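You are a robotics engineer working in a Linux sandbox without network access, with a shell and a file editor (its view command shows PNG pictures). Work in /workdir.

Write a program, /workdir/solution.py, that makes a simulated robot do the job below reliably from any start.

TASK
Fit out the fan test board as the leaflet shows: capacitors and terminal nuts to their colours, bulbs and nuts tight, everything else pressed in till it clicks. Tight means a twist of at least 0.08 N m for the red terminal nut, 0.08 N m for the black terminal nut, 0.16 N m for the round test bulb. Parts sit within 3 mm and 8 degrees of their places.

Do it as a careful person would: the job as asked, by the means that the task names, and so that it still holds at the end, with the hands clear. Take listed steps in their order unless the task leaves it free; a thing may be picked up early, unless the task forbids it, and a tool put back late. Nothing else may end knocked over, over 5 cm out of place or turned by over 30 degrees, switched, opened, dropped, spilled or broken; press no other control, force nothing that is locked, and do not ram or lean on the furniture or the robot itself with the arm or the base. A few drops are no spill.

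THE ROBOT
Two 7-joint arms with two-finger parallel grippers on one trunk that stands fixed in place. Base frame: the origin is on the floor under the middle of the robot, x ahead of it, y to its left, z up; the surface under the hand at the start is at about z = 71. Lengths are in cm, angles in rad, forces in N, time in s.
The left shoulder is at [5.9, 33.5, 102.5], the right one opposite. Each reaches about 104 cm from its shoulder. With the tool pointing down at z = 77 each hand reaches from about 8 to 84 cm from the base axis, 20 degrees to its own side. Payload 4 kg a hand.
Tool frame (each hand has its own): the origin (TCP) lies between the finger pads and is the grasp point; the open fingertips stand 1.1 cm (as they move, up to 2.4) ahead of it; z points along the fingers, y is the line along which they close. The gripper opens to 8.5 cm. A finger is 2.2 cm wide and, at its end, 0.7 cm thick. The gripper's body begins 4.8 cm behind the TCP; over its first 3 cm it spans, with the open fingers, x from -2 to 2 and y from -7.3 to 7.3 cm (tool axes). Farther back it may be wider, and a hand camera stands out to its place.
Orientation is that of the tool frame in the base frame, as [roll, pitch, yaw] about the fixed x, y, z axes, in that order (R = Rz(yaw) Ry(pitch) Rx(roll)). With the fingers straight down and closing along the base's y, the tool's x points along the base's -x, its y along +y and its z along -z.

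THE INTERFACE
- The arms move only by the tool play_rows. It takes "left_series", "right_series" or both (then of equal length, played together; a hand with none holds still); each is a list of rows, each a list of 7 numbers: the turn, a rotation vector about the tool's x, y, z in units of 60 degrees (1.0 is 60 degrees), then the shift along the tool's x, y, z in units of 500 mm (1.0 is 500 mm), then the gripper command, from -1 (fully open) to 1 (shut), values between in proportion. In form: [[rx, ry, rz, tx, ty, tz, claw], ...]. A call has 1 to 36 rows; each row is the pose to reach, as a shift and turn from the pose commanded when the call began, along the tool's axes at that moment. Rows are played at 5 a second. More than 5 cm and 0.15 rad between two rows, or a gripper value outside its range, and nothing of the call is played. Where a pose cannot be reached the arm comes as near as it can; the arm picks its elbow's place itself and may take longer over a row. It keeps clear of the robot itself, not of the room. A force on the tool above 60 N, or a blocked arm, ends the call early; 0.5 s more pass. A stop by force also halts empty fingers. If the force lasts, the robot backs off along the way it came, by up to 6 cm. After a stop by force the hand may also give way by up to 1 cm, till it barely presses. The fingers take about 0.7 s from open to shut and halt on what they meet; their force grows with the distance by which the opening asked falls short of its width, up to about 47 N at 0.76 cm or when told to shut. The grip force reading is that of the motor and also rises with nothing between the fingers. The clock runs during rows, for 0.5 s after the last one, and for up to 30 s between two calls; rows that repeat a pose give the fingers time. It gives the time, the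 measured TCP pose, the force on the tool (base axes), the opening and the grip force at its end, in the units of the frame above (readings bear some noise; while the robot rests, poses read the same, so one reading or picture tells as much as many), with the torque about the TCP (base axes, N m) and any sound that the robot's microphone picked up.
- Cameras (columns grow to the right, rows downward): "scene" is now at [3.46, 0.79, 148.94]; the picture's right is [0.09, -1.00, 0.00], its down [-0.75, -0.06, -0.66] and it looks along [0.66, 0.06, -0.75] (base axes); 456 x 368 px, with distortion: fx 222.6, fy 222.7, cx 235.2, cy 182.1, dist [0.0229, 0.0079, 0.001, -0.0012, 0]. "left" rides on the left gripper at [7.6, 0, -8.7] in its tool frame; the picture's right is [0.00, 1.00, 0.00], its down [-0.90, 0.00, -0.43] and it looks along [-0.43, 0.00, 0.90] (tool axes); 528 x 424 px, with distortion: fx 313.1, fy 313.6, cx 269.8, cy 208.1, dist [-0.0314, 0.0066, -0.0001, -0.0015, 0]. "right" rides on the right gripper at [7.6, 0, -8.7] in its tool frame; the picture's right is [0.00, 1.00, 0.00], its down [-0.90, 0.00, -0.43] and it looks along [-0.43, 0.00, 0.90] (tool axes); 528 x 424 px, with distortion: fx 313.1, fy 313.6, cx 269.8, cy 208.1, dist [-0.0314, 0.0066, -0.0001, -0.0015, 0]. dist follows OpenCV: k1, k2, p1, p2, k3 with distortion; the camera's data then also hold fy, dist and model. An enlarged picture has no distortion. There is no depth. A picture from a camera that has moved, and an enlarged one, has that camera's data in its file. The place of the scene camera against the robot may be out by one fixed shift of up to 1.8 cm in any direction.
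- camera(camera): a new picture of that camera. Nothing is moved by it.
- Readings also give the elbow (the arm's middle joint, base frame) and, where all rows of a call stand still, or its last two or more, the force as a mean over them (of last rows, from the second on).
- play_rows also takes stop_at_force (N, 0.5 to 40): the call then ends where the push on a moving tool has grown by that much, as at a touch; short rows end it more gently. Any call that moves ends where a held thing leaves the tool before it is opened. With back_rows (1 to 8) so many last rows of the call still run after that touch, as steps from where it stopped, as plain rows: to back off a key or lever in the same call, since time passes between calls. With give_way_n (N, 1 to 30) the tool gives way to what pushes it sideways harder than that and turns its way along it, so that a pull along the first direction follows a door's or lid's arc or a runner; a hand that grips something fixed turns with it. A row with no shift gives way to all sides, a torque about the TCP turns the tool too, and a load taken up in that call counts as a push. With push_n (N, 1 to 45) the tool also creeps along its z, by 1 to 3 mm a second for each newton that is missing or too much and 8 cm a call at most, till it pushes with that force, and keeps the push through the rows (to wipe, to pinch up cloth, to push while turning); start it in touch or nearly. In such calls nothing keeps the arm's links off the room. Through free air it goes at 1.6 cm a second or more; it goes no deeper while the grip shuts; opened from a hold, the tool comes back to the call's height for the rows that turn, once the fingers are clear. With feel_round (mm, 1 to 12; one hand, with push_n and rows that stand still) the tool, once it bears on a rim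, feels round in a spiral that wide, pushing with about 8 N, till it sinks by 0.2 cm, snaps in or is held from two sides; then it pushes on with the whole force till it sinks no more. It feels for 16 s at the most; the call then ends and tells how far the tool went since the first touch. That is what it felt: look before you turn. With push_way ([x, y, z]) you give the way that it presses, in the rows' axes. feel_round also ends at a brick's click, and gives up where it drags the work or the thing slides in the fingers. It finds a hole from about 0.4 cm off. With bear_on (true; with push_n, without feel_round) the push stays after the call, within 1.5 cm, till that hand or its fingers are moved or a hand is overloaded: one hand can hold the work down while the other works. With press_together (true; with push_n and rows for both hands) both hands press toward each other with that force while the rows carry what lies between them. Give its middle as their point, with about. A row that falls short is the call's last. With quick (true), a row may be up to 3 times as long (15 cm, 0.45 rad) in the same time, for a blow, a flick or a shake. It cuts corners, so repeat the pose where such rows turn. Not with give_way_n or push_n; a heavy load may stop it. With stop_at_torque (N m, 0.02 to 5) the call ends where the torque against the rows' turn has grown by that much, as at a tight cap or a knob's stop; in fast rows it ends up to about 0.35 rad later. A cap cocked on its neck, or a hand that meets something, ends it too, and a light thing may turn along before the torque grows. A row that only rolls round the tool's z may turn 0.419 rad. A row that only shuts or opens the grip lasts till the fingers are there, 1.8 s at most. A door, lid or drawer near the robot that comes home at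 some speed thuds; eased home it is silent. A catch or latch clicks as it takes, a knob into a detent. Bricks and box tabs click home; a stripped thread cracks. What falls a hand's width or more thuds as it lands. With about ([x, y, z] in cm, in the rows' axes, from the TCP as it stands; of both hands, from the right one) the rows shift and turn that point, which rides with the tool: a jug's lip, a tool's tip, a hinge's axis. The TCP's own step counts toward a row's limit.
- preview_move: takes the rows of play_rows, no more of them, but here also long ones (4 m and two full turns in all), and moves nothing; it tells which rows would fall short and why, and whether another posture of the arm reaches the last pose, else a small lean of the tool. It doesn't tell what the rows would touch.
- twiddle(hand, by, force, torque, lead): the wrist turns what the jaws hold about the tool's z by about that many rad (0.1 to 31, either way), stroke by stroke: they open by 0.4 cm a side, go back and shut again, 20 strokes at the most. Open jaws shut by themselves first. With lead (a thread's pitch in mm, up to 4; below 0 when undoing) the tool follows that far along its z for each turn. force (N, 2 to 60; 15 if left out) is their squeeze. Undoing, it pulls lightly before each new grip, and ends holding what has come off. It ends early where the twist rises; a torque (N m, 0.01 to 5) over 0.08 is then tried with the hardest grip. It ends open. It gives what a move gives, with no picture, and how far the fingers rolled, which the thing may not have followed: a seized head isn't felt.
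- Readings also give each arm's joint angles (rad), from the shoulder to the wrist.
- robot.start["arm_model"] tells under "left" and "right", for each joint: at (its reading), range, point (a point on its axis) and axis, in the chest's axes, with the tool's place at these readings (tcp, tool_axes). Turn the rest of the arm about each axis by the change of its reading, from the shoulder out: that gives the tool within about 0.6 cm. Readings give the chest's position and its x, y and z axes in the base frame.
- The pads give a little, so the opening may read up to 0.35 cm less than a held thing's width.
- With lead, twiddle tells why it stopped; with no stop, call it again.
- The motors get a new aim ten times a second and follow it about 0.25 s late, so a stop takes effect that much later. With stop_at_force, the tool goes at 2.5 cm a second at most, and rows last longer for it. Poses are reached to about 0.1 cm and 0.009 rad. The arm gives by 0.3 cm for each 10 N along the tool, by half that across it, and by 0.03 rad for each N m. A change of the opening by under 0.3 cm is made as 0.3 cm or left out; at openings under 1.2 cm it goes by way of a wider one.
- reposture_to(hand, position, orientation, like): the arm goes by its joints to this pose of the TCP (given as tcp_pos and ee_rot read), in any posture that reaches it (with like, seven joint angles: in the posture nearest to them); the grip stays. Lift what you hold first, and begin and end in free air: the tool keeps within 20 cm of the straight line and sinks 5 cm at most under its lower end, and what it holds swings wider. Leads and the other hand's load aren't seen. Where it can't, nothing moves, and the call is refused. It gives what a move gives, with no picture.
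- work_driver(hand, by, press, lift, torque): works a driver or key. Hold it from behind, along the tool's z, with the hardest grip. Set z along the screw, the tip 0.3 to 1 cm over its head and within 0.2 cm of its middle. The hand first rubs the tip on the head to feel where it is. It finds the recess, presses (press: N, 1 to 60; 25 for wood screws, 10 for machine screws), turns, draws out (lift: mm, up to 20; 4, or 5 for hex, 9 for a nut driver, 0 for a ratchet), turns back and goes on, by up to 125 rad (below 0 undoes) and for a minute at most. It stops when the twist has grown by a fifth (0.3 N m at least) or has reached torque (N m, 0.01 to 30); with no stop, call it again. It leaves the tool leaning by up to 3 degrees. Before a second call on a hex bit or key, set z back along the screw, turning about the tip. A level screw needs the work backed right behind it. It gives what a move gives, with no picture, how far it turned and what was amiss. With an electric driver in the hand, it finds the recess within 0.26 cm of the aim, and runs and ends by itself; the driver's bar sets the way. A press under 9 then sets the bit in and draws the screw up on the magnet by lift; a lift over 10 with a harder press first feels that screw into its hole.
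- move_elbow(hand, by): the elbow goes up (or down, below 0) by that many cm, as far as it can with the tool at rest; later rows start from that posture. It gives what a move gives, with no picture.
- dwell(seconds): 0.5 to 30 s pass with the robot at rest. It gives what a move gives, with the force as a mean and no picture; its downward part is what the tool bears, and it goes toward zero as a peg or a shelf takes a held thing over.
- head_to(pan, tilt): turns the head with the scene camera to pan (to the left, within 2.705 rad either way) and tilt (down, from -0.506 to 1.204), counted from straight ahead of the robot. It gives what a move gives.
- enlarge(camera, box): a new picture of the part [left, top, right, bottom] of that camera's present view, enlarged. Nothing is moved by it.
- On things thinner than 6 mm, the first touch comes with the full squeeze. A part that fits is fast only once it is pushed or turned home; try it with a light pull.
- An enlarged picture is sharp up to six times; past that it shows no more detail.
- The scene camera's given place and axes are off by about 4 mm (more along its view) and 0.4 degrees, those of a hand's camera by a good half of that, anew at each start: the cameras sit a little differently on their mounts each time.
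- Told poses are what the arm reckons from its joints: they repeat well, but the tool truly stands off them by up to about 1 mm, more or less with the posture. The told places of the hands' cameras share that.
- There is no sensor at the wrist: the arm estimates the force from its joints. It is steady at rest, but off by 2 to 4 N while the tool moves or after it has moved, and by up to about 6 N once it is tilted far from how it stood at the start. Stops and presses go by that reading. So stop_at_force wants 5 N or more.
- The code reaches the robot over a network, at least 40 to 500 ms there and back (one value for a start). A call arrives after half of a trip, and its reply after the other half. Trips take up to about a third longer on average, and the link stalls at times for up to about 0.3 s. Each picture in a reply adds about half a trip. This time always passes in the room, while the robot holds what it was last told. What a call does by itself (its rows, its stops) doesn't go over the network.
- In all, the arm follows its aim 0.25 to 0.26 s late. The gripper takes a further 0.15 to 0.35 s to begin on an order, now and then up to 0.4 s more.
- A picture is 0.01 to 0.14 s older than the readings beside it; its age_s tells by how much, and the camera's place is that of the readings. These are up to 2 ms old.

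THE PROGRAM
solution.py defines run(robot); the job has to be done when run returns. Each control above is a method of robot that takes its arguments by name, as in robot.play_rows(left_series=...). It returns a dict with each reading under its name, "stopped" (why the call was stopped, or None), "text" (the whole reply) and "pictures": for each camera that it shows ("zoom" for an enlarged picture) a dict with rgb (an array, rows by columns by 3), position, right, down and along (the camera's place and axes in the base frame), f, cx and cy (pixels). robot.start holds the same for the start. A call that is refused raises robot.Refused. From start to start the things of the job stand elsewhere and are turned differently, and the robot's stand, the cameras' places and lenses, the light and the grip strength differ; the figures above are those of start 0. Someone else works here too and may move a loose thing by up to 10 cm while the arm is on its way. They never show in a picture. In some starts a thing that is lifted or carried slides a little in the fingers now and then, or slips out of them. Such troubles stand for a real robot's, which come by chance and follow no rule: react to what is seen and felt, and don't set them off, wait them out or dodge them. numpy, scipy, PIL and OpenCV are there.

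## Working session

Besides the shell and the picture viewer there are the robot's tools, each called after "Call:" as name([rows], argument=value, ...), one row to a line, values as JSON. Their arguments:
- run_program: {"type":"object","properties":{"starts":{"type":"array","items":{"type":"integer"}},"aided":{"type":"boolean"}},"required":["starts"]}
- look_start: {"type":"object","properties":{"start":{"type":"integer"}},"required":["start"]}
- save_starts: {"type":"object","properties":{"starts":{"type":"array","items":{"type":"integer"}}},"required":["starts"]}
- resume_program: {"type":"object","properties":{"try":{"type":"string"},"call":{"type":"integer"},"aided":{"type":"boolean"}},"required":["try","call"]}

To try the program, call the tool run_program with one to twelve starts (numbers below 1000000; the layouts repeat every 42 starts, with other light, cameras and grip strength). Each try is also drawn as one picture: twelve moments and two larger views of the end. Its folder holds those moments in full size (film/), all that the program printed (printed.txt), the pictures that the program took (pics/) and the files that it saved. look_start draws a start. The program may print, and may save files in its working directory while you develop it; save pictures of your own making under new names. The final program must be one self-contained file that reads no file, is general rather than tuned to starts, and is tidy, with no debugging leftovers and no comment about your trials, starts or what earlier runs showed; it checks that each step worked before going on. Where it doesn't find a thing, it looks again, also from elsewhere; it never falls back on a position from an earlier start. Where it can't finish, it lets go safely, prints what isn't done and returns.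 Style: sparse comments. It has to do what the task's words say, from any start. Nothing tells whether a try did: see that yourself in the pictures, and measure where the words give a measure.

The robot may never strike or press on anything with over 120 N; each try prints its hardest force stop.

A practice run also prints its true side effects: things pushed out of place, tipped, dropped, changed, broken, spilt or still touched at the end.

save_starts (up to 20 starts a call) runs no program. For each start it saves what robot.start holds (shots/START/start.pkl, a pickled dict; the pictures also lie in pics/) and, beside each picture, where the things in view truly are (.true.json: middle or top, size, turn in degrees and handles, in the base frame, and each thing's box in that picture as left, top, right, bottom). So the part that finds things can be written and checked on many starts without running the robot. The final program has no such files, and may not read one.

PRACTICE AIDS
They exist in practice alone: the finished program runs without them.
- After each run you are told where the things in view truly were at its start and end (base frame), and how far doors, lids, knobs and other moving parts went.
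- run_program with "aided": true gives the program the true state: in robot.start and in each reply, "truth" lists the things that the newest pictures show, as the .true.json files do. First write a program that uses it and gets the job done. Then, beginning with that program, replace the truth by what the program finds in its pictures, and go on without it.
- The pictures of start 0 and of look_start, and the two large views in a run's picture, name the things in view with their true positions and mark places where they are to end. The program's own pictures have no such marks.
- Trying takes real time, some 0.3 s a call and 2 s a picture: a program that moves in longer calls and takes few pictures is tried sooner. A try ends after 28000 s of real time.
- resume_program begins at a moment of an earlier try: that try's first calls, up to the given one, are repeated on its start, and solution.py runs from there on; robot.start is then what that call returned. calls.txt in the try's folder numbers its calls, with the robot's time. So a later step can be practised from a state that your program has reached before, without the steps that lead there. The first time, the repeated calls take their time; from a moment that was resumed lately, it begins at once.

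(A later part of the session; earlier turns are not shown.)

```bash
cd /workdir; sed -n 331,620p dev/g_job.py; cat dev/z_debug.py dev/off.py dev/lg.sh
```

```text
        raise Setback(f"the {job.kind.name} does not go in")

    def leave_in_place(self, arm, job):
        arm.part.T = arm.load
        job.receive(arm.part, self.bench.board)
        self.let_go(arm, 0.35)
        self.draw_out(arm)

    def give_up_place(self, job, why):
        part, job.part = job.part, None
        part.T = self.bench.board @ job.seat
        part.lose()
        raise Setback(f"the {job.kind.name} {why}")

    def press_in(self, arm, job):
        """Presses the held part home as hard as the grip bears."""
        if not self.clicked:
            arm.press(26)
            note('  PUSHED', job.kind.name, (inv(self.bench.board @ job.seat) @ arm.load)[:3, 3], angle(arm.load[:3, 2], EZ) / DEG, self.clicked, arm.reading('contact_force'))  #D
            arm.press(3)
        if not self.clicked:
            self.check_grasp(arm)
            if self.height(arm, job) > -job.entry or angle(arm.load[:3, 2], EZ) > 10 * DEG:
                raise Setback(f"the {job.kind.name} slid in the fingers")
        job.done = self.clicked
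        self.leave_in_place(arm, job)

    def thumb(self, job):
        """Presses on the part's top with shut fingers till it clicks."""
        bench, shape = self.bench, job.kind.shape
        tilts = np.array([0, 15, -15, 30, -30])
        R = about(EY, tilts * DEG) @ FINGERS_DOWN
        edge = np.stack([0.9 * np.sign(-R[:, 2, 0].round(3)), 0 * tilts, fingertip(0) + 0 * tilts], 1)
        tips = Grasps(pose(R, shape.high[2] * EZ - np.einsum("nij,nj->ni", R, edge)), 0 * tilts, 0.02 * np.abs(tilts))
        relief, poses = Relief(bench, job.part), job.seat @ pose(yaws(30 if job.kind.round else 90))
        costs = np.array([hold_costs(arm, relief, bench.board @ poses, tips, 47, 2.0, (0.0,))[0] for arm in self.arms])
        costs += [[[0.003 * gap(arm.T, bench.board @ job.seat)[0] + 0.1 * gap(arm.T, bench.board @ T @ tips.G[0])[1]]
                   for T in poses] for arm in self.arms]
        if not np.isfinite(costs.min()):
            return
        side, turned, k = np.unravel_index(costs.argmin(), costs.shape)
        arm, home = self.arms[side], poses[turned] @ tips.G[k]
        self.go(arm, bench.board @ shift(z=job.depth + 4) @ home, Relief(bench), 4.0)
        self.check_board(arm, job, 8)
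        arm.opening = 0.0
        arm.creep(bench.board @ shift(z=job.proud + 0.7) @ home)
        arm.creep(bench.board @ shift(z=-0.9) @ home, 0.2)
        touch = (inv(bench.board) @ arm.T - home)[2, 3]
        note('  thumb touches', touch, 'expected', job.proud)  #D
        for force in (35, 45):
            if not self.clicked and -0.6 < touch < job.depth - job.entry + 0.25:
                arm.press(force)
                note('  THUMB', job.kind.name, arm.side, tilts[k], force, (inv(bench.board) @ arm.T - home)[:3, 3], self.clicked, arm.reading('contact_force'))  #D
        if touch > -0.6:
            arm.press(3)
        job.done, job.proud = self.clicked, float(np.clip((inv(bench.board) @ arm.T - home)[2, 3], 0, job.depth))
        arm.move(bench.board @ shift(z=job.depth + 4) @ home, 1.5)
        if touch <= -0.6 and not job.done:
            self.give_up_place(job, "is not in its place")

    def catch_thread(self, arm, job, relief):
        """Turns the held part under light pressure till a light pull no longer lifts it."""
        axis, globe = (self.bench.board @ job.seat)[:3, 3], job.kind.shape.globe
        for _ in range(3):
            if globe:  # the socket holds the foot, so the bulb stands straight once its globe is over the middle
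                arm.push(5, line_to(arm.T, moved(arm.T, (axis - apply(arm.load, globe[1])) * (1, 1, 0)), 0.1))
            start = arm.T
            ahead = np.array(swivel(start, axis if globe else arm.load[:3, 3], 2.2))
            free = np.isfinite(relief.crowding(ahead, hand_cloud(float(arm.grasp.width), 0.35)))
            ahead = list(ahead[:max(4, np.argmin([*(free & (arm.link.solve(ahead)[1] < 0.9)), False]))])
            arm.push(7, ahead)
            arm.press(3)
            note('  THREAD', len(ahead) * 0.12, 'height', self.height(arm, job), (axis - apply(arm.load, job.kind.shape.middle))[:2])  #D
            if arm.is_held_down():
                return self.leave_in_place(arm, job)
            arm.move(moved(start, 0.3 * EZ))
            arm.creep(moved(start, -0.5 * EZ), 0.12)
        raise Setback(f"the thread of the {job.kind.name} does not catch")

    def screw(self, job):
        """Turns a threaded part down, stroke by stroke, till the twist shows that it is tight."""
        bench, relief, is_nut = self.bench, Relief(self.bench, job.part), job.kind.family == "nut"
        plans = [(*strokes(arm, relief, bench.board @ job.seat, TURNING[job.kind.family], 0.35), arm) for arm in self.arms]
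        _, grasp, first, last, arm = min(plans, key=lambda plan: plan[0] + 0.003 * gap(plan[4].T, bench.board)[0])
        if grasp is None:
            raise Setback(f"no hand can turn the {job.kind.name}")
        note('  turn', arm.side, first, last, _, round(angle(grasp.G[:3, 2], -EZ) / DEG))  #D

        def hold(by=0.0):
            height = max(0.0, job.proud - job.turned / (2 * np.pi) * job.pitch)
            return bench.board @ job.seat @ pose(about(EZ, first - by), height * EZ) @ grasp.G

        def sweep(start, end):
            angles = np.linspace(start, end, int(abs(end - start) / (0.38 if is_nut else 0.12)) + 2)[1:]
            if is_nut:
                return [arm.T @ pose(about(EZ, a - start)) for a in angles]
            return [moved(hold(a), -EZ * max(0, a - start) / (2 * np.pi) * job.pitch) for a in angles]

        self.go(arm, moved(hold(), 5 * EZ), Relief(bench), grasp.width + 0.7)
        self.check_board(arm, job, 8)
        if not self.reach_down(arm, hold(), Relief(bench)):
            return self.draw_out(arm)
        stops, limit = 0, job.turned + 1.6 * job.run
        while job.turned < limit:
            before = arm.T
            if is_nut and job.turned > job.run + 2:
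                reply = arm.call("twiddle", hand=arm.side, by=min(first - last, 2.0), lead=10 * job.pitch, torque=0.16)
                job.done, by = "torque asked" in str(reply["stopped"]), reply.get("fingers rolled", 0)
                arm.opening = grasp.width + 0.7
            else:
                arm.grip(grasp.width - (0.4 if is_nut else 0.6))
                if abs(arm.width - grasp.width) > 0.36:
                    arm.grip(grasp.width + 0.7)
                    break
                before, rows = arm.T, sweep(0, first - last)
                why = arm.play(rows) if is_nut else arm.play(rows, stop_at_torque=0.35)
                by = (0.4 - rotvec(arm.T[:3, :3] @ before[:3, :3].T)[2]) % (2 * np.pi) - 0.4
                stops = stops + 1 if why and by < 0.6 else 0
                job.done = not is_nut and stops >= (2 if job.turned > 0.8 * job.run else 4)
                note('  STROKE', by, job.turned, arm.T[2, 3] - hold()[2, 3], arm.width, arm.reading('moment'), arm.reading('contact_force'), arm.reading('grasp_force'))  #D
                arm.grip(grasp.width + 0.7)
            job.turned += max(by, 0.3)
            if job.done:
                break
            arm.play(sweep((0.4 - rotvec(arm.T[:3, :3] @ hold()[:3, :3].T)[2]) % (2 * np.pi) - 0.4, 0))
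            arm.move(hold())
        note('  SCREWED', job.kind.name, job.turned, job.done)  #D
        arm.move(moved(arm.T, 5 * EZ), 1)

    def tug(self, job):
        """Takes hold of a part that would not go home and pulls lightly: if it is loose, it comes out again."""
        bench, part = self.bench, job.part
        part.T = bench.board @ job.seat
        planner = Planner(self.arms, bench, part, job)
        arm = min(self.arms, key=lambda arm: planner.seat_costs[arm].min())
        grasp = planner.grasps[planner.seat_costs[arm].argmin()]
        place = shift(z=job.proud) @ inv(bench.board) @ planner.seating(arm, single(grasp))[1][0] @ grasp.G
        self.go(arm, bench.board @ shift(z=5) @ place, Relief(bench), grasp.width + 0.7)
        self.check_board(arm, job, 8)
        if not (self.reach_down(arm, bench.board @ place, Relief(bench)) and self.shut(arm, part, grasp)):
            self.draw_out(arm)
            self.give_up_place(job, "does not stand as it should")
        if arm.is_held_down():
            job.done = not job.pitch and job.proud < 0.2
            self.let_go(arm, 0.35)
            part.held = False
        else:
            job.part = part.bay = None
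        self.draw_out(arm)

    # ------------------------------------------------------------ the order of work

    def choose(self, job):
        """The part of the job's kind that is easiest to fit, and how to take it."""
        bench = self.bench
        for part in bench.parts:
            if part.T is None and part.astray:
                part.astray = False
                self.inspect(part.last_seen, 13)
        if not any(p.kind is job.kind for p in bench.loose()):
            self.seek(next(p for p in bench.parts if p.kind is job.kind and p.bay is None))
        for part in bench.loose():
            if job.takes(part, bench.board):
                job.receive(part, bench.board)
                raise Setback(f"the {part.kind.name} already stands in its place")
        plans = [(p, Planner(self.arms, bench, p, job).from_rest(p.T)) for p in bench.loose() if p.kind is job.kind]
        return min(plans, key=lambda plan: plan[1].cost + plan[0].setbacks)

    def make_room(self, part, step, job):
        """For a part that is hard to take: what to move to a clearing first, if that is the better way."""
        shifted = Planner(self.arms, self.bench, part, job).to_clearing()
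        ways = [(step.cost, part, step), (shifted.cost + 4.5, part, shifted)]
        for near in self.bench.loose():
            if near is not part and np.linalg.norm(near.centre - part.centre) < 8:
                shifted = Planner(self.arms, self.bench, near, job).to_clearing()
                freed = Planner(self.arms, self.bench, part, job, near).from_rest(part.T)
                ways.append((shifted.cost + freed.cost + 1.5, near, shifted))
        note('  ways', [(round(float(c), 1), p.kind.name) for c, p, _ in ways])  #D
        return min(ways, key=lambda way: way[0])[1:]

    def fetch(self, job):
        part, step = self.choose(job)
        if step.cost > 6.5:
            part, step = self.make_room(part, step, job)
        plan_note(job, step)  #D
        if not step.action:
            return self.nudge(part, Planner(self.arms, self.bench, part, job))
        self.pick(part, step)
        if step.action == "shift" and part.held:
            self.put_aside(step.arm)

    def bring(self, job):
        """Takes a part of the job's kind to its place, a step at a time."""
        for _ in range(12):
            arm = next((arm for arm in self.arms if arm.part), None)
            if arm is None:
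                self.fetch(job)
                continue
            planner = Planner(self.arms, self.bench, arm.part, job)
            step = planner.from_hand(arm) if arm.part.kind is job.kind else Step()
            plan_note(job, step)  #D
            self.readings["clicked"] = False
            if not step.action:
                arm.part.bad_holds.append(arm.grasp)
                self.put_aside(arm)
            elif step.action == "hand over":
                self.hand_over(arm, step, planner)
            elif step.action == "set down":
                self.set_down(arm, step, planner.relief)
            elif self.insert(arm, job, step, planner.relief):
                return self.catch_thread(arm, job, planner.relief) if job.pitch else self.press_in(arm, job)
        raise Setback(f"the {job.kind.name} does not get to its place")

    def recover(self, job, afresh):
        """Gives up a part that has slipped out and gets the hands clear; afresh also puts a held part down."""
        for arm in self.arms:
            part, arm.part = arm.part, None
            if part:
                arm.grip(arm.opening)
                part.T = arm.load
                if job.takes(part, self.bench.board) and (not arm.pinches or self.clicked or arm.is_held_down()):
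                    arm.part, job.done = part, self.clicked
                    self.leave_in_place(arm, job)
                elif arm.pinches:
                    arm.part = part
                else:
                    part.lose()
            arm.rise(Relief(self.bench))
        for arm in self.arms:
            if arm.part and afresh:
                part = arm.part
                part.bad_holds.append(arm.grasp)
                self.put_aside(arm)
                if part.T is not None:
                    part.lose()

    def work(self, job):
        checkpoint(self, job)  #D
        self.readings["clicked"] = False
        for attempt in range(8):
            try:
                if job.part is None:
                    self.bring(job)
                for step in (self.screw if job.pitch else self.thumb, self.tug):
                    if not job.done:
                        step(job)
            except Missing as setback:
                return print(setback)
            except Setback as setback:
                note('SETBACK', setback)  #D
                with contextlib.suppress(Setback):
                    self.recover(job, attempt % 2 == 1)
            if job.done:
                return

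    def stand_back(self):
        """Puts down whatever is held and takes the hands clear."""
        for arm in self.arms:
            with contextlib.suppress(Setback):
                if arm.part:
                    self.put_aside(arm)
            with contextlib.suppress(Setback):
                arm.rise(Relief(self.bench))
                arm.park(Relief(self.bench))

    def run(self):
        try:
            self.take_stock()
            regulator = next(job for job in self.jobs if job.kind.name == "regulator")
            for job in self.jobs + self.jobs:
                if skip(job): continue  #D
                if not job.done and (job.kind.name != "knob" or regulator.part):
                    self.work(job)
        except Setback as setback:
            print(setback)
        checkpoint(self, None)  #D
        if self.bench.board is not None:
            self.stand_back()
        for job in self.jobs:
            if not job.done:
                print("Not done:", job)


def run(robot):
    begin(robot)  #D
    Fitter(robot).run()


# DEBUG
import os, pickle, sys, time, glob, traceback
np.set_printoptions(suppress=True, precision=2, linewidth=250)
STATE = dict(calls=0, time=0.0, snaps=0, log=None, robot=None)
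def eul(T): return Rotation.from_matrix(T[:3, :3]).as_euler('xyz', degrees=True).round(1)
def note(*a):
    if STATE['log']:
        print(f"{STATE['time']:7.1f}", *[round(float(x), 2) if isinstance(x, (float, np.floating)) else x for x in a], file=STATE['log'], flush=True)
def begin(robot):
    STATE.update(log=open('log.txt', 'w'), calls_log=open('mycalls.txt', 'w'), robot=robot, time=robot.start['time'], t0=time.time())
    os.makedirs('dbg', exist_ok=True)
def called(arm, control, arguments, reply):
    STATE['time'] = reply.get('time', STATE['time'])
    if control in ('camera', 'enlarge'):
        STATE['truth'] = reply.get('truth'); return
    extra = {k: v for k, v in reply.items() if not k.startswith(('time', 'stopped', 'stops so far', 'text', 'pictures', 'truth', 'chest', 'head', 'left_', 'right_', 'left joints allow', 'right joints allow'))}
    args = {k: (len(v) if k.endswith('series') else np.round(v, 2).tolist() if not isinstance(v, str) else v) for k, v in arguments.items()}
    r = lambda n: reply.get(arm.side + '_' + n)
    print(f"{STATE['time']:7.1f}", control, args, 'p', r('tcp_pos'), 'F', r('contact_force'), 'M', r('moment'), 'w', r('gripper_width'), r('grasp_force'), 'q', r('joint angles'), (reply['stopped'] or '')[:110], extra or '', file=STATE['calls_log'], flush=True)
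    if (extra and extra != {'heard': 'snap'} and 'sank and bears' not in str(reply['stopped'])) or (reply['stopped'] and not any(w in reply['stopped'] for w in ('as much as was asked', 'sank and bears'))): note('    !', arm.side, control, (reply['stopped'] or '')[:110], extra or '')
def plan_note(job, step):
    if step.action:
        tool = None if step.T is None else step.T @ step.grasp.G
        note(' >', step.action, step.arm.side, round(float(step.cost), 1), 'w', step.grasp and float(step.grasp.width), '' if tool is None else (tool[:3, 3].round(1), 'tilt', round(angle(tool[:3, 2], -EZ) / DEG)), step.slack)
def snap(tag, views, items, others=None):
    for v in views:
        im = np.clip(v.rgb[..., ::-1], 0, 255).astype('u1').copy()
        for sh, T in items:
            if sh is LEAFLET: continue
            seen = open_edges(sh, T, v, in_line(sh, T, v, items if others is None else others), 1); P, M, role, _ = sh.contour(apply(inv(T), v.eye)); role = np.minimum(role, seen); seen = role > 0
            for q, r in zip(v.project(apply(T, P[seen])), role[seen]):
                cv2.circle(im, (int(q[0] * 16), int(q[1] * 16)), 16 if len(views) == 1 else 8, [0, (255, 255, 0), (0, 255, 255), (0, 255, 0)][r], -1, cv2.LINE_AA, 4)
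        STATE['snaps'] += 1
        name = f"dbg/{STATE['time']:06.1f}_{STATE['snaps']:03d}_{tag}"
        cv2.imwrite(name + '.jpg', im)
        if len(views) == 1 or tag == 'inspect':
            names = {id(k.shape): k.name for k in KINDS.values()}; names.update({id(BOARD): 'board', id(LEAFLET): 'leaflet', id(MATS['left']): 'left', id(MATS['right']): 'right'})
            blind = lambda s: names.get(id(s)) or next(round(w / 10, 1) for w in range(90) if hand_shape.cache_info() and abs(s.corners[0][:, 1].max() + w / 20) < 0.03)
            pickle.dump(dict(png=cv2.imencode('.jpg', np.clip(v.rgb, 0, 255).astype('u1'), [1, 97])[1], f=v.f, centre=v.centre, T=v.T, blinds=[(blind(s), T) for s, T in v.blinds], items=[(names[id(s)], T) for s, T in items], others=[(names[id(s)], T) for s, T in others or []], truth=STATE.get('truth')), open(name + '.pkl', 'wb'))
def dump(f):
    b = f.bench
    return dict(board=b.board, origin=b.origin, mats=b.mats, parts=[(p.T, p.bay, p.last_seen, p.setbacks) for p in b.parts], jobs=[(None if j.part is None else b.parts.index(j.part), j.done) for j in f.jobs], arms=[(a.mount, a.balance, a.opening, a.lens | dict(rgb=a.lens['rgb'].shape)) for a in f.arms], job=None, time=STATE['time'])
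def checkpoint(f, job):
    k = (f.jobs + [None]).index(job)
    note('=====', k, job, 'cpu', round(time.process_time()), 'real', round(time.time() - STATE['t0']))
    pickle.dump(dump(f), open(f'dbg/state{k:02d}.pkl', 'wb'))
def restore(f):
    if not CFG.get('state') or f.robot.start['time'] < 1: return False
    d, b = pickle.load(open(CFG['state'], 'rb')), f.bench
    b.board, b.origin, b.mats = d['board'], d['origin'], d['mats']
    for p, v in zip(b.parts, d['parts']): p.T, p.bay, p.last_seen, p.setbacks = v
    for j, (k, done) in zip(f.jobs, d['jobs']): j.part, j.done = None if k is None else b.parts[k], done
    for a, v in zip(f.arms, d['arms']): a.mount, a.balance, a.opening = v[:3]
    return True
def skip(job):
    only = CFG.get('only', {}).get(int(round(STATE['robot'].start['left_tcp_pos'][0] * 100)))
    return job.done or (only is not None and not any(w in job.kind.name for w in only.split()))
_run = run
def run(robot):
    try: _run(robot)
    except Exception: note(traceback.format_exc()); print('CRASH', traceback.format_exc()[-300:])
    note('END cpu', round(time.process_time()), 'real', round(time.time() - STATE['t0']))
def print(*a, **k):
    import builtins
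    if 'file' in k: builtins.print(*a, **k)
    else: note(*a)
"""offline Fitter from a state file: F=fitter(start,'runs/.../stateNN.pkl')"""
import os; os.environ['PARTS']='a_geom b_models c_vision d_arm e_bench f_plan g_job'
exec(open('/workdir/dev/lib.py').read())
def note(*a): print(*a)
class FakeRobot:
    Refused=KeyError
    def __init__(s,k): s.start=pickle.load(open(f'/workdir/shots/{k%42}/start.pkl','rb'))
def fitter(k,path):
    f=Fitter(FakeRobot(k)); d,b=pickle.load(open(path,'rb')),f.bench
    b.board,b.origin,b.mats=d['board'],d['origin'],d['mats']
    for p,v in zip(b.parts,d['parts']): p.T,p.bay,p.last_seen,p.setbacks=v
    for j,(k,done) in zip(f.jobs,d['jobs']): j.part,j.done=None if k is None else b.parts[k],done
    return f
SH={k.name:k.shape for k in KINDS.values()}; SH.update(board=BOARD,leaflet=LEAFLET,**MATS)
def saved(path):
    d=pickle.load(open(path,'rb')); v=View.__new__(View); v.f,v.centre,v.T=d['f'],d['centre'],d['T']; v.rgb=np.float32(cv2.imdecode(d['png'],1)); v.size=np.array(v.rgb.shape[1::-1])
    v.blinds=[(SH[s] if isinstance(s,str) else hand_shape(s),T) for s,T in d['blinds']]
    return v,d['items'],[(SH[s],T) for s,T in d['others']]
#!/bin/bash
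# lg.sh folder [from] [to]
grep -v "found\|calib\| board 0\.[3-6]\| aim \|Not done\|{'stops so far': [0-9]*}$\|play_rows  {'heard': 'snap', 'stops\|STROKE" /workdir/runs/$1/log.txt | awk -v a=${2:-0} -v b=${3:-99999} '$1>=a && $1<=b' | awk '!($2=="in" && $4>0.2 && $NF!="SLID")' | sed 's/array(//g; s/  */ /g' | cut -c1-${W:-125}
```

```bash
cd /workdir; cat tmp/pairs.py; echo -----; cat tmp/tr2.py; echo -----; cat tmp/b3.py; echo ----; cat dev/lib.py; cat tmp/raw.py; cat tmp/ov.py; ls runs; df -h . | tail -1
```

```text
exec(open('/workdir/dev/off.py').read())
import glob
def common(v,W=(440,330),f=820,c=None):
    # virtual camera with same axes
    x,y=np.meshgrid(np.arange(W[0]),np.arange(W[1]))
    u=(x-c[0])/f*v.f+v.centre[0]; w=(y-c[1])/f*v.f+v.centre[1]
    return cv2.remap(v.rgb,np.float32(u),np.float32(w),cv2.INTER_LINEAR,borderMode=cv2.BORDER_REPLICATE)
out=[]
for run in sorted(glob.glob('/workdir/runs/020_start*')+glob.glob('/workdir/runs/018_start*')):
    prev=None
    files=sorted(glob.glob(run+'/dbg/*.pkl'))
    for p in files:
        if 'state' in p: continue
        tag=p.split('_')[-1][:-4]
        if tag in('pick','taker','inspect'): prev=None; continue
        if tag!='hand': continue
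        if run.endswith('020_start4') and float(p.split('/')[-1][:6])>2400: continue
        v,items,others=saved(p); name,T=items[0]; sh=SH[name]
        rel=inv(v.T)@T; tool=v.blinds[0][1]
        if prev and prev[1]==name and np.linalg.norm((inv(v.T)@tool-inv(prev[0].T)@prev[4])[:3,3])<0.01:
            v0,_,rel0,p0,_=prev
            m=apply(rel0,sh.middle); f=130*m[2]/sh.reach; c=np.array([220,165])-m[:2]/m[2]*f
            A,B=common(v0,f=f,c=c),common(v,f=f,c=c)
            mask=np.zeros(A.shape[:2],np.uint8)
            for V in sh.corners:
                q=apply(rel0,V); cv2.fillConvexPoly(mask,cv2.convexHull(np.int32(q[:,:2]/q[:,2:]*f+c)),1)
            mask=cv2.dilate(mask,np.ones((9,9),np.uint8))
            hs,HT=v0.blinds[0]; P=inv(v0.T)@HT
            ys,xs=np.nonzero(mask); 
            # finger mask by ray test at part depth
            pts=np.c_[(xs-c[0])/f,(ys-c[1])/f,np.ones(len(xs))]*(m[2]+1.5)
            hid=hs.hides(apply(inv(P),pts[::3]),apply(inv(P),np.zeros(3)),-0.12)
            hm=np.zeros_like(mask); hm[ys[::3][hid],xs[::3][hid]]=1; mask&=1-cv2.dilate(hm,np.ones((5,5),np.uint8))
            def ngf(I):
                I=cv2.GaussianBlur(np.log(I+20),(0,0),1.3)
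                gx,gy=(cv2.Sobel(I,cv2.CV_32F,*d,scale=0.125) for d in((1,0),(0,1)))
                xx,xy,yy=(gx*gx).sum(2),(gx*gy).sum(2),(gy*gy).sum(2); s=xx+yy+0.02**2
                return np.dstack([(xx-yy)/s,2*xy/s])
            a,b=ngf(A)*mask[...,None],ngf(B)
            R=45; b=np.pad(b,((R,R),(4,4),(0,0)))
            cc=cv2.matchTemplate(b,a,cv2.TM_CCORR)/ (a**2).sum()
            k=np.unravel_index(cc.argmax(),cc.shape); stay=cc[R-1:R+2,3:6].max()
            out.append((stay/cc.max(),stay,(k[0]-R)*m[2]/f,name,p0,p,np.hstack([A,B]).clip(0,255).astype('u1')[::2,::2]))
        prev=(v,name,rel,p,tool)
pickle.dump(out,open('/workdir/tmp/pairs.pkl','wb'))
print(len(out))
for o in sorted(out,key=lambda o:o[0])[:30]: print(np.round(o[:3],2),o[3],o[5][14:45])
-----
exec(open('/workdir/dev/off.py').read())
def edge_field(view):
    light = np.log(view.rgb + 20)
    gx, gy = (cv2.Sobel(cv2.GaussianBlur(light, (0, 0), 1.0), cv2.CV_32F, *d, scale=0.125) for d in ((1, 0), (0, 1)))
    xx, xy, yy = (gx * gx).sum(2), (gx * gy).sum(2), (gy * gy).sum(2)
    return np.dstack([xx - yy, 2 * xy]) / (xx + yy + EPS ** 2)[..., None]
EPS=float(sys.argv[1])
def slide(shape, T, before, view):
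    P, M, role, _ = shape.contour(apply(inv(T), before.eye))
    seen = np.minimum(role, open_edges(shape, T, before, (), 1)) > 0
    P = apply(inv(before.T) @ T, (P[seen] + np.linspace(-0.1, 0.1, 9)[:, None, None] * M[seen]).reshape(-1, 3))
    if not len(P): return 1,1,np.zeros(3)
    along = unit(P.mean(0) * (0, 1, 1))
    shifts = np.array([a * along + b * np.cross(EX, along) for a in np.arange(-7, 8) * 0.125 for b in np.arange(-36, 37) * 0.025])
    def read(v, Q):
        return cv2.remap(edge_field(v), np.float32(v.project(apply(v.T, Q))), None, cv2.INTER_LINEAR)
    pattern = read(before, P[None])[0]
    match = np.einsum("npk,pk->n", read(view, P + shifts[:, None]), pattern) / ((pattern ** 2).sum() + 1e-9)
    match -= 0.05*np.linalg.norm(shifts,axis=1)
    return match[np.linalg.norm(shifts,axis=1)<0.14].max(), match.max(), shifts[match.argmax()]
out=sorted(pickle.load(open('/workdir/tmp/pairs.pkl','rb')),key=lambda o:o[0]); R=[]
for o in out:
    v0,it0,_=saved(o[4]); v1,it1,_=saved(o[5]); t0=time.time()
    stay,top,d=slide(SH[o[3]],it0[0][1],v0,v1); tool0,tool1=v0.blinds[0][1],v1.blinds[0][1]; C=(inv(tool0)@v0.T)[:3,:3]
    A,B=inv(tool0)@it0[0][1],inv(tool1)@it1[0][1]; mid=SH[o[3]].middle
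    R.append((stay-top,' '.join(map(str,[o[5][14:36],o[3][:7],'old %.2f max %.2f stay %.2f'%(o[0],top,stay),'d',(C@d)[[0,2]],'| model',(apply(B,mid)-apply(A,mid))[[0,2]],round(rotvec(B[:3,:3]@A[:3,:3].T)[1]/DEG),'| down',-tool0[2,[0,2]].round(1),-tool1[2,[0,2]].round(1)]))))
print(time.time()-t0)
for r in sorted(R)[:26]: print(r[1])
-----
exec(open('/workdir/dev/off.py').read())
import inspect
src=open('/workdir/dev/c_vision.py').read(); a=src.index('def support'); b=src.index('class Cues')
exec(src[a:b].replace('view, others):','view, others, doubt=1.0, tol=0.05):').replace('- loss)','- doubt*loss)').replace('/ 0.05) ** 2','/ tol) ** 2'))
sh=SH['bulb']; L=sorted(pickle.load(open('/workdir/tmp/bulbs.pkl','rb')),key=lambda l:l[1]); ims=[]; labs=[]
n=0
for side,p in L:
    if 'hand' not in p or '020_' not in p: continue
    v,items,others=saved(p); T=items[0][1]; tool=v.blinds[0][1]
    if np.linalg.norm(apply(inv(tool)@T,sh.globe[1]))>1.8: continue
    n+=1
    if n%2: continue
    T=close_fit(sh,T,v,others,belief(0.4,0.01),(0.45,0.3)); c=apply(T,sh.globe[1])
    lat=np.cross(tool[:3,1],T[:3,2]); t0=time.time()
    G=[(a,b) for a in np.arange(-39,40,1.5) for b in (0,-3,3,-6,6,-9,9,-12,12) if b==0 or a%3==0]
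    Ts=[pose(None,c)@pose(turn(tool[:3,1]*a*DEG+lat*b*DEG))@pose(None,-c)@T for a,b in G]
    s=np.array([support(sh,U,v,others,float(sys.argv[1]),0.08)-0.08*abs(a)-0.1*abs(b) for U,(a,b) in zip(Ts,G)])
    k=s.argmax(); far=[x for x,g in zip(s,G) if np.hypot(g[0]-G[k][0],g[1]-G[k][1])>7]
    v.rgb=255*(v.rgb.clip(0,255)/255)**0.7
    ims.append(draw(v,[(sh,Ts[k])],210,crop=(apply(Ts[k],2.6*EZ),2.9))); labs.append('%s %s %.1f'%(p[23:35].replace('/dbg/',' '),np.int32(G[k]),s[k]-max(far)))
print(time.time()-t0,len(ims))
mont(ims,6,labels=labs)
----
import sys; sys.path.insert(0,'/workdir/dev')
import os
for _f in os.environ.get('PARTS','a_geom b_models c_vision d_arm e_bench f_plan').split():
    exec(compile(open(f'/workdir/dev/{_f}.py').read(),_f,'exec'))
from mont import mont
from ds import load
import time,pickle
def draw(v,items,sc=1,crop=None,others=(),cols=None):
    im=np.clip(v.rgb[...,::-1],0,255).astype('u1'); o=np.zeros(2)
    if crop is not None:
        c,r=crop; u=v.project(np.array(c)); px=int(r*v.f/np.linalg.norm(c-v.eye)); o=np.round(u-px); im=cv2.warpAffine(im,np.float32([[1,0,-o[0]],[0,1,-o[1]]]),(2*px,2*px)); sc=sc/(2*px)
    im=cv2.resize(im,None,fx=sc,fy=sc,interpolation=cv2.INTER_CUBIC).copy()
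    for k,(sh,T) in enumerate(items):
        seen=open_edges(sh,T,v,in_line(sh,T,v,others),1); P,M,role,_=sh.contour(apply(inv(T),v.eye)); role=np.minimum(role,seen); seen=role>0
        for q,r in zip(v.project(apply(T,P[seen]))-o,role[seen]):
            cv2.circle(im,(int((q[0]+.5)*sc*16-8),int((q[1]+.5)*sc*16-8)),14,cols[k] if cols else [0,(255,255,0),(0,255,255),(0,255,0)][r],-1,cv2.LINE_AA,4)
    return im
def eul(T): return Rotation.from_matrix(T[:3,:3]).as_euler('xyz',degrees=True).round(1)
np.set_printoptions(suppress=True,precision=2,linewidth=170)
def calibrated(k,zoom=False):
    D=load(k); B=shift(*D['B'][:2],75.5); BS=board_shape(); out={}
    for side in('right','left'):
        vs=[View(w['pics'][0]) for w in D['views'] if w['side']==side]; T0=vs[0].T
        T=fit(BS,B,vs,(.5,.4,.3,.2,.15,.1),belief((1,1,.05),(.002,.002,.1)),mount=belief(.2,.004),every=2)
        E=inv(T0)@vs[0].T
        cols=[]
        for v in vs:
            P=apply(T,BS.skin[BS.skin[:,6]==COLOURS.index('plate'),:3]); uv=v.project(P); cols.append(v.sample(uv[v.shows(uv)&(uv[:,1]<250)]) if (v.shows(uv)&(uv[:,1]<250)).any() else np.zeros((0,3)))
        c=np.median(np.log(np.vstack(cols)+1)-np.log(np.vstack(cols)+1).mean(1,keepdims=True),0); bal=np.exp(np.array([-0.045,0,0.043])-c)
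        out[side]=[]
        for w in D['views']:
            if w['side']==side:
                for p in (w['pics'][1:] if zoom else w['pics'][:1]):
                    out[side].append(View(p,told_pose(p)@E,bal,[(hand_shape(8.5),w['T'])] if 'hand_shape' in globals() else []))
        out[side+'B']=T
    return D,out
NAMES={'white rocker module':'rocker','cream regulator module':'regulator','black regulator knob':'knob','red neon lens':'lens','porcelain fuse carrier':'fuse','black shorting link':'link','red terminal nut':'red nut','black terminal nut':'black nut','round test bulb':'bulb',**{c+' test capacitor':c+' capacitor' for c in RING_COLOURS}}
ALL=[n for n in KINDS for _ in range(dict(rocker=4,fuse=3,link=2,bulb=2).get(n,1))]
import sys,pickle,cv2,numpy as np,os
cols=int(sys.argv[1]); sc=float(sys.argv[2]); ims=[]
for f in sys.argv[3:]:
    d=pickle.load(open(f,'rb')); im=cv2.imdecode(d['png'],1)[...,::-1].copy(); im=cv2.resize(im,(int(528*sc),int(424*sc)),interpolation=cv2.INTER_CUBIC)
    cv2.putText(im,os.path.basename(f)[:6],(4,14),0,.5,(0,255,255),1); ims.append(im)
while len(ims)%cols: ims.append(ims[0]*0)
cv2.imwrite('/workdir/tmp/a.png',np.vstack([np.hstack(ims[k:k+cols]) for k in range(0,len(ims),cols)]))
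exec(open('/workdir/dev/off.py').read())
cols=int(sys.argv[1]); sc=float(sys.argv[2]); ims=[]
for p in sys.argv[3:]:
    v,items,others=saved(p); v.rgb=255*(v.rgb.clip(0,255)/255)**0.7
    ims.append(draw(v,[(SH[n],T) for n,T in items[:1]],sc))
mont(ims,cols,labels=[p.split('/')[-3][4:]+' '+p.split('/')[-1][:6] for p in sys.argv[3:]])
002_start1
003_start0
004_start0
005_start0
006_start0
007_start0
008_start0
009_start0
010_start0
011_start0
011_start42
012_start0
012_start42
013_start0
013_start1
013_start2
013_start3
013_start4
013_start5
013_start6
013_start7
013_start8
013_start9
014_start10
014_start11
014_start12
014_start13
014_start14
014_start15
014_start16
014_start17
014_start18
014_start19
015_start0
015_start11
015_start14
015_start19
015_start2
015_start8
015_start9
016_start14
017_start14
017_start9
018_start0
018_start1
018_start14
018_start15
018_start16
018_start17
018_start3
018_start5
018_start7
018_start9
019_start1
019_start7
020_start0
020_start10
020_start11
020_start12
020_start2
020_start4
020_start6
020_start8
/dev/vda        252G  5.5G   76G   7% /
```

```bash
cd /workdir; cat runs/020_start11/printed.txt | tail -5; grep -n "60 N\|force on the tool\|blocked" runs/020_start11/mycalls.txt | cut -c1-330 | head; W=170 dev/lg.sh 020_start11 1750 2300 | head -90
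```

```text
45:  196.7 play_rows {'left_series': 14, 'stop_at_force': 8} p [55.54, -1.43, 79.03] F [0.3, -0.7, 0.6] M [0.0, 0.24, -0.02] w 2.2 42.8 q [0.791, 0.962, 0.379, 1.213, -0.356, 1.033, -0.38] stopped in row 11 (left hand): the force on the tool changed by as much as was asked; the commanded pose now l 
52:  213.5 play_rows {'left_series': 10, 'stop_at_force': 8} p [55.46, -1.47, 80.28] F [1.4, -1.2, 2.7] M [0.28, 0.42, 0.01] w 0.0 34.4 q [0.78, 0.939, 0.36, 1.211, -0.335, 1.047, -0.384] stopped in row 7 (left hand): the force on the tool changed by as much as was asked; the commanded pose now li 
76:  290.2 play_rows {'left_series': 13, 'stop_at_force': 8} p [55.36, -5.7, 78.8] F [0.8, -3.1, 0.3] M [0.48, 0.23, 0.15] w 2.2 42.7 q [0.792, 0.995, 0.281, 1.121, -0.271, 1.044, -0.499] stopped in row 12 (left hand): the force on the tool changed by as much as was asked; the commanded pose now l 
102:  368.2 play_rows {'left_series': 14, 'stop_at_force': 8} p [55.54, -10.07, 79.13] F [0.7, -1.8, 1.5] M [0.21, 0.16, 0.12] w 2.2 43.1 q [0.867, 1.093, 0.407, 0.911, -0.379, 1.21, -0.529] stopped in row 11 (left hand): the force on the tool changed by as much as was asked; the commanded pose now l 
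109:  385.6 play_rows {'left_series': 10, 'stop_at_force': 8} p [55.45, -10.08, 80.34] F [0.6, -0.8, 2.0] M [0.18, 0.29, -0.03] w 0.0 34.5 q [0.86, 1.066, 0.386, 0.922, -0.36, 1.21, -0.534] stopped in row 7 (left hand): the force on the tool changed by as much as was asked; the commanded pose now li 
133:  459.3 play_rows {'left_series': 14, 'stop_at_force': 8} p [55.22, -14.32, 79.07] F [1.3, -2.2, 1.3] M [0.11, 0.07, 0.16] w 2.2 43.1 q [1.169, 1.089, 0.737, 1.122, -0.562, 0.929, -0.524] stopped in row 12 (left hand): the force on the tool changed by as much as was asked; the commanded pose now l 
155:  534.6 play_rows {'right_series': 13, 'stop_at_force': 8} p [55.39, 10.19, 78.71] F [2.4, -2.0, -0.7] M [0.39, 0.55, -0.2] w 4.4 42.6 q [0.431, 1.227, -0.887, 0.89, 0.853, 1.321, 2.039] stopped in row 13 (right hand): the force on the tool changed by as much as was asked; the commanded pose now  
220:  728.4 play_rows {'left_series': 15, 'stop_at_force': 8} p [62.63, -1.38, 81.21] F [0.7, -0.5, 1.4] M [-0.1, 0.22, 0.11] w 2.35 42.4 q [0.768, 1.087, 0.625, 0.923, -0.59, 1.255, 0.264] stopped in row 12 (left hand): the force on the tool changed by as much as was asked; the commanded pose now l 
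239:  793.3 play_rows {'right_series': 9, 'stop_at_force': 6} p [59.46, -30.02, 74.47] F [1.0, -1.5, -0.8] M [0.35, 0.23, 0.06] w 4.65 42.0 q [-0.246, 0.974, -0.534, 1.511, 0.609, 0.827, -0.511] stopped in row 6 (right hand): the force on the tool changed by as much as was asked; the commanded pose now l 
262:  869.5 play_rows {'left_series': 14, 'stop_at_force': 8} p [62.66, -5.69, 81.04] F [1.8, -1.6, 1.1] M [0.2, 0.34, 0.14] w 2.4 43.2 q [0.77, 1.124, 0.541, 0.803, -0.52, 1.274, 0.415] stopped in row 14 (left hand): the force on the tool changed by as much as was asked; the commanded pose now l 
 1863.5 ! right twiddle the twist at the wrist rose to the torque asked for {'fingers rolled': 0.017, 'strokes': 2}
 1863.5 SCREWED black nut 38.03 True
 1865.6 ===== 18 bulb at (7.2, 5.5) on the board cpu 106 real 2505
 1865.6 > pick left 0.4 w 4.5 ([59.4, 35.7, 78. ]), 'tilt', 6) 0.5
 1875.2 sees 0.75 [0.13 0. ]
 1885.8 > insert left 0.3 w 4.5 ([62.7, 4.4, 82.7]), 'tilt', 0) 0.5
 1890.2 in hand 0.39 [1.4 1.9 7.1] [-0.38 0.01 -0.1 ] [ 0. -15.8 0. ] SLID
 1890.2 > insert left 0.6 w 4.5 ([62.6, 4.1, 82.6]), 'tilt', 16) 0.5
 1895.1 board 0.73 [0.01 0.13 0. ] -0.3
 1906.0 TOUCH bulb -0.68 of 2.15 [ 0.01 -0.22]
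 1914.7 FELT -1.28 [ 0.15 -0.05]
 1923.3 THREAD 2.28 height -1.42 [-0.12 0.07]
 1925.0 PULL rose 0.0 [ 5.6 -1.1 -3.3]
 1929.7 turn left -4.45 -9.42 0.71 0
 1984.0 ! left play_rows stopped in row 28 (left hand): the torque grew by the amount asked; the commanded pose is now the measured one 
 2026.8 ! left play_rows stopped in row 29 (left hand): the torque grew by the amount asked; the commanded pose is now the measured one 
 2039.5 ! left play_rows stopped in row 4 (left hand): the torque grew by the amount asked; the commanded pose is now the measured one 
 2046.4 ! left play_rows stopped in row 2 (left hand): the torque grew by the amount asked; the commanded pose is now the measured one 
 2047.9 SCREWED bulb 17.06 True
 2050.0 ===== 19 bulb at (7.2, 12.2) on the board cpu 109 real 2752
 2050.0 > pick right 2.7 w 4.5 ([44.4, 28.1, 74.4]), 'tilt', 19) 0.5
 2062.0 sees 0.35 [0.27 0.07]
 2071.3 in hand 0.42 [-2.7 -3.4 8.8] [-0.53 -0.01 0.34] [-0.1 0.1 0.5] SLID
 2071.3 > hand over left 2.5 w 4.5 0.5
 2087.2 taker sees 0.07 [-0. -0. -0.]
 2104.3 in hand 0.36 [-5.3 -5.3 3.2] [-1.01 0.06 -0.17] [ 0.3 -34.7 0.1] SLID
 2104.3 > insert left 1.4 w 4.5 ([62.4, 11.4, 82.7]), 'tilt', 35) 0.5
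 2125.6 TOUCH bulb -1.81 of 2.15 [ 0.2 -0.28]
 2133.9 THREAD 1.92 height -2.82 [ 0.52 -0.26]
 2135.6 PULL rose 0.31 [ 0.2 2.2 -1.1]
 2150.0 THREAD 1.92 height -2.94 [0.31 0.02]
 2151.7 PULL rose 0.36 [ 0.8 2.5 -0.9]
 2166.1 THREAD 1.92 height -3.08 [ 0.51 -0.08]
 2167.8 PULL rose 0.39 [-0.3 1.5 -1.8]
 2174.1 SETBACK the thread of the bulb does not catch
 2176.7 > insert left 1.4 w 4.5 ([62.4, 11.4, 82.7]), 'tilt', 35) 0.5
 2182.6 board 0.28 [-0.02 -0. -0. ] -0.6
 2191.9 TOUCH bulb -2.3 of 2.15 [0.02 0.02]
 2199.6 THREAD 1.92 height -3.1 [ 0.03 -0.12]
 2201.3 PULL rose 0.16 [ 0.1 2.7 -1.5]
 2205.8 turn left -4.19 -9.42 1.02 0
 2259.2 SCREWED bulb 5.23 False
 2266.9 board 0.23 [ 0.6 -0.22 -0. ] -3.7
 2274.9 BAD WIDTH 3.92 4.5
 2278.1 SETBACK the bulb does not stand as it should
 2290.3 inspect [63.5 10.83 71. ] missing []
 2290.3 ways [(7.4, 'bulb'), (8.5, 'bulb')]
 2290.3 > pick left 7.4 w 2.6 ([72.9, 6.1, 74.4]), 'tilt', 14) 0.3
 2297.5 sees 0.43 [0.21 0.02]
```

```bash
cd /workdir; grep -v "as much as was asked" runs/020_start11/mycalls.txt | awk '$1>2190' | cut -c1-260 | grep -n "stopped\|blocked" | head -20; awk '$1>2198 && $1<2262' runs/020_start11/mycalls.txt | cut -c1-170
```

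```text
119: 2567.8 play_rows {'right_series': 5, 'push_n': 10, 'push_way': [-0.25, -0.0, 0.97], 'feel_round': 3} p [63.93, 10.54, 84.16] F [0.5, -3.2, 0.7] M [0.39, 0.22, 0.05] w 4.45 16.7 q [0.293, 1.229, -0.972, 0.75, 0.745, 1.234, 0.648] stopped in row 5 (right hand):
178: 2744.2 play_rows {'left_series': 5, 'push_n': 10, 'push_way': [-0.71, -0.0, 0.7], 'feel_round': 3} p [63.61, 10.38, 83.11] F [-0.2, -0.3, 1.3] M [-0.07, 0.45, 0.01] w 4.25 19.1 q [0.161, 0.747, -0.124, 2.004, 0.487, -0.412, -0.155] stopped in row 5 (left hand
181: 2751.5 play_rows {'left_series': 13, 'push_n': 7, 'push_way': [-0.73, -0.02, 0.69]} p [63.6, 13.72, 80.46] F [-4.2, 0.2, 2.4] M [-0.2, 0.24, -0.07] w 3.67 1.2 q [-0.454, 1.028, -0.817, 1.829, 1.243, 0.049, -0.26] stopped in row 5 (left hand): the force on the
 2199.6 play_rows {'left_series': 8, 'push_n': 3, 'push_way': [-0.57, -0.01, 0.82], 'give_way_n': 3} p [63.26, 11.41, 81.66] F [-0.4, 1.5, 3.1] M [-0.76, 0.3, 0.29] w 4.1
 2201.3 play_rows {'left_series': 4} p [63.25, 11.5, 81.82] F [0.1, 2.7, -1.5] M [-0.56, 0.21, 0.26] w 4.15 20.9 q [-0.051, 1.429, -1.15, 0.503, 0.581, 1.745, 1.943]  
 2202.8 play_rows {'left_series': 3} p [63.26, 11.43, 81.65] F [0.1, 3.1, 1.7] M [-0.62, 0.43, 0.32] w 4.15 20.5 q [-0.049, 1.433, -1.15, 0.497, 0.579, 1.747, 1.946]  
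 2204.1 play_rows {'left_series': 1} p [63.27, 11.45, 81.39] F [0.3, 3.1, -1.7] M [-0.61, 0.3, 0.33] w 4.85 0.0 q [-0.049, 1.436, -1.148, 0.497, 0.581, 1.744, 1.948]  
 2205.8 play_rows {'left_series': 4} p [63.3, 11.48, 83.6] F [1.2, 2.5, -1.6] M [-0.41, 0.5, -0.13] w 4.85 0.1 q [-0.044, 1.408, -1.15, 0.482, 0.569, 1.777, 1.939]  
 2207.6 play_rows {'left_series': 3} p [63.24, 11.42, 86.75] F [1.6, 2.8, -2.0] M [-0.64, 0.57, 0.02] w 4.85 0.1 q [-0.028, 1.372, -1.15, 0.44, 0.552, 1.833, 1.93]  
 2215.7 play_rows {'left_series': 36} p [62.71, 10.61, 87.5] F [1.1, -0.5, -1.2] M [-0.06, 0.03, -0.07] w 5.25 0.1 q [0.255, 0.881, -0.253, 1.07, 0.192, 1.222, -2.438]  
 2217.0 play_rows {'left_series': 2} p [62.93, 11.06, 87.71] F [1.0, 1.4, 0.7] M [-0.35, 0.18, -0.03] w 5.25 0.1 q [0.274, 0.866, -0.209, 1.087, 0.176, 1.201, -2.559]  
 2219.2 play_rows {'left_series': 3} p [62.84, 11.03, 86.56] F [1.6, 1.2, -0.3] M [-0.25, 0.36, 0.18] w 5.25 0.0 q [0.274, 0.876, -0.206, 1.105, 0.176, 1.175, -2.559]  
 2221.1 play_rows {'left_series': 5, 'stop_at_force': 8} p [62.86, 11.05, 84.54] F [1.5, 0.6, -0.4] M [-0.18, 0.2, 0.14] w 5.25 0.0 q [0.272, 0.901, -0.202, 1.124, 0.173,
 2223.4 play_rows {'left_series': 7, 'stop_at_force': 8} p [62.94, 11.03, 82.83] F [-1.0, -0.6, 2.1] M [-0.14, 0.0, 0.15] w 5.25 1.1 q [0.272, 0.922, -0.197, 1.136, 0.171
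 2225.7 play_rows {'left_series': 1} p [62.96, 11.0, 83.24] F [-0.9, -0.3, 7.9] M [-0.21, 0.44, -0.03] w 4.6 24.9 q [0.267, 0.916, -0.199, 1.136, 0.162, 1.103, -2.553]  
 2237.8 play_rows {'left_series': 36, 'stop_at_torque': 0.35} p [62.67, 11.06, 83.27] F [-9.4, 4.4, 20.6] M [0.04, 0.45, 0.05] w 4.33 16.9 q [-0.033, 1.141, -1.065, 1.126
 2241.1 play_rows {'left_series': 8, 'stop_at_torque': 0.35} p [63.77, 11.54, 83.22] F [0.1, 7.2, 29.3] M [-0.25, -0.41, 0.14] w 4.4 19.1 q [-0.077, 1.196, -1.19, 1.129, 
 2244.2 play_rows {'left_series': 1} p [63.86, 11.53, 83.48] F [-0.3, 0.1, -1.9] M [-0.2, 0.08, 0.01] w 5.2 0.0 q [-0.077, 1.187, -1.187, 1.131, 1.082, 1.391, 2.199]  
 2252.3 play_rows {'left_series': 36} p [62.16, 10.45, 80.62] F [0.6, -1.3, 4.3] M [-0.36, 0.22, -0.03] w 5.25 1.1 q [0.204, 0.979, -0.37, 1.14, 0.323, 1.103, -1.7]  
 2254.8 play_rows {'left_series': 8} p [62.97, 11.3, 82.45] F [0.0, -0.2, -1.7] M [-0.07, 0.09, 0.01] w 5.2 0.1 q [0.297, 0.925, -0.143, 1.134, 0.129, 1.1, -2.527]  
 2255.9 play_rows {'left_series': 1} p [62.82, 11.11, 82.7] F [0.6, 0.2, -1.5] M [0.0, 0.09, -0.22] w 5.2 0.1 q [0.302, 0.916, -0.141, 1.147, 0.131, 1.089, -2.531]  
 2257.6 play_rows {'left_series': 1} p [62.83, 11.06, 82.69] F [0.6, 0.3, -1.3] M [-0.01, 0.15, -0.21] w 3.92 0.0 q [0.302, 0.916, -0.141, 1.145, 0.131, 1.089, -2.531]  
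 2259.2 play_rows {'left_series': 1} p [62.85, 11.06, 82.68] F [0.6, 0.3, -1.3] M [-0.01, 0.15, -0.21] w 5.2 0.1 q [0.302, 0.916, -0.141, 1.145, 0.131, 1.089, -2.531]  
 2261.3 play_rows {'left_series': 6} p [62.86, 11.14, 87.71] F [0.8, 1.5, -1.7] M [-0.24, 0.3, -0.04] w 5.2 0.0 q [0.305, 0.86, -0.136, 1.089, 0.115, 1.199, -2.519]  
```

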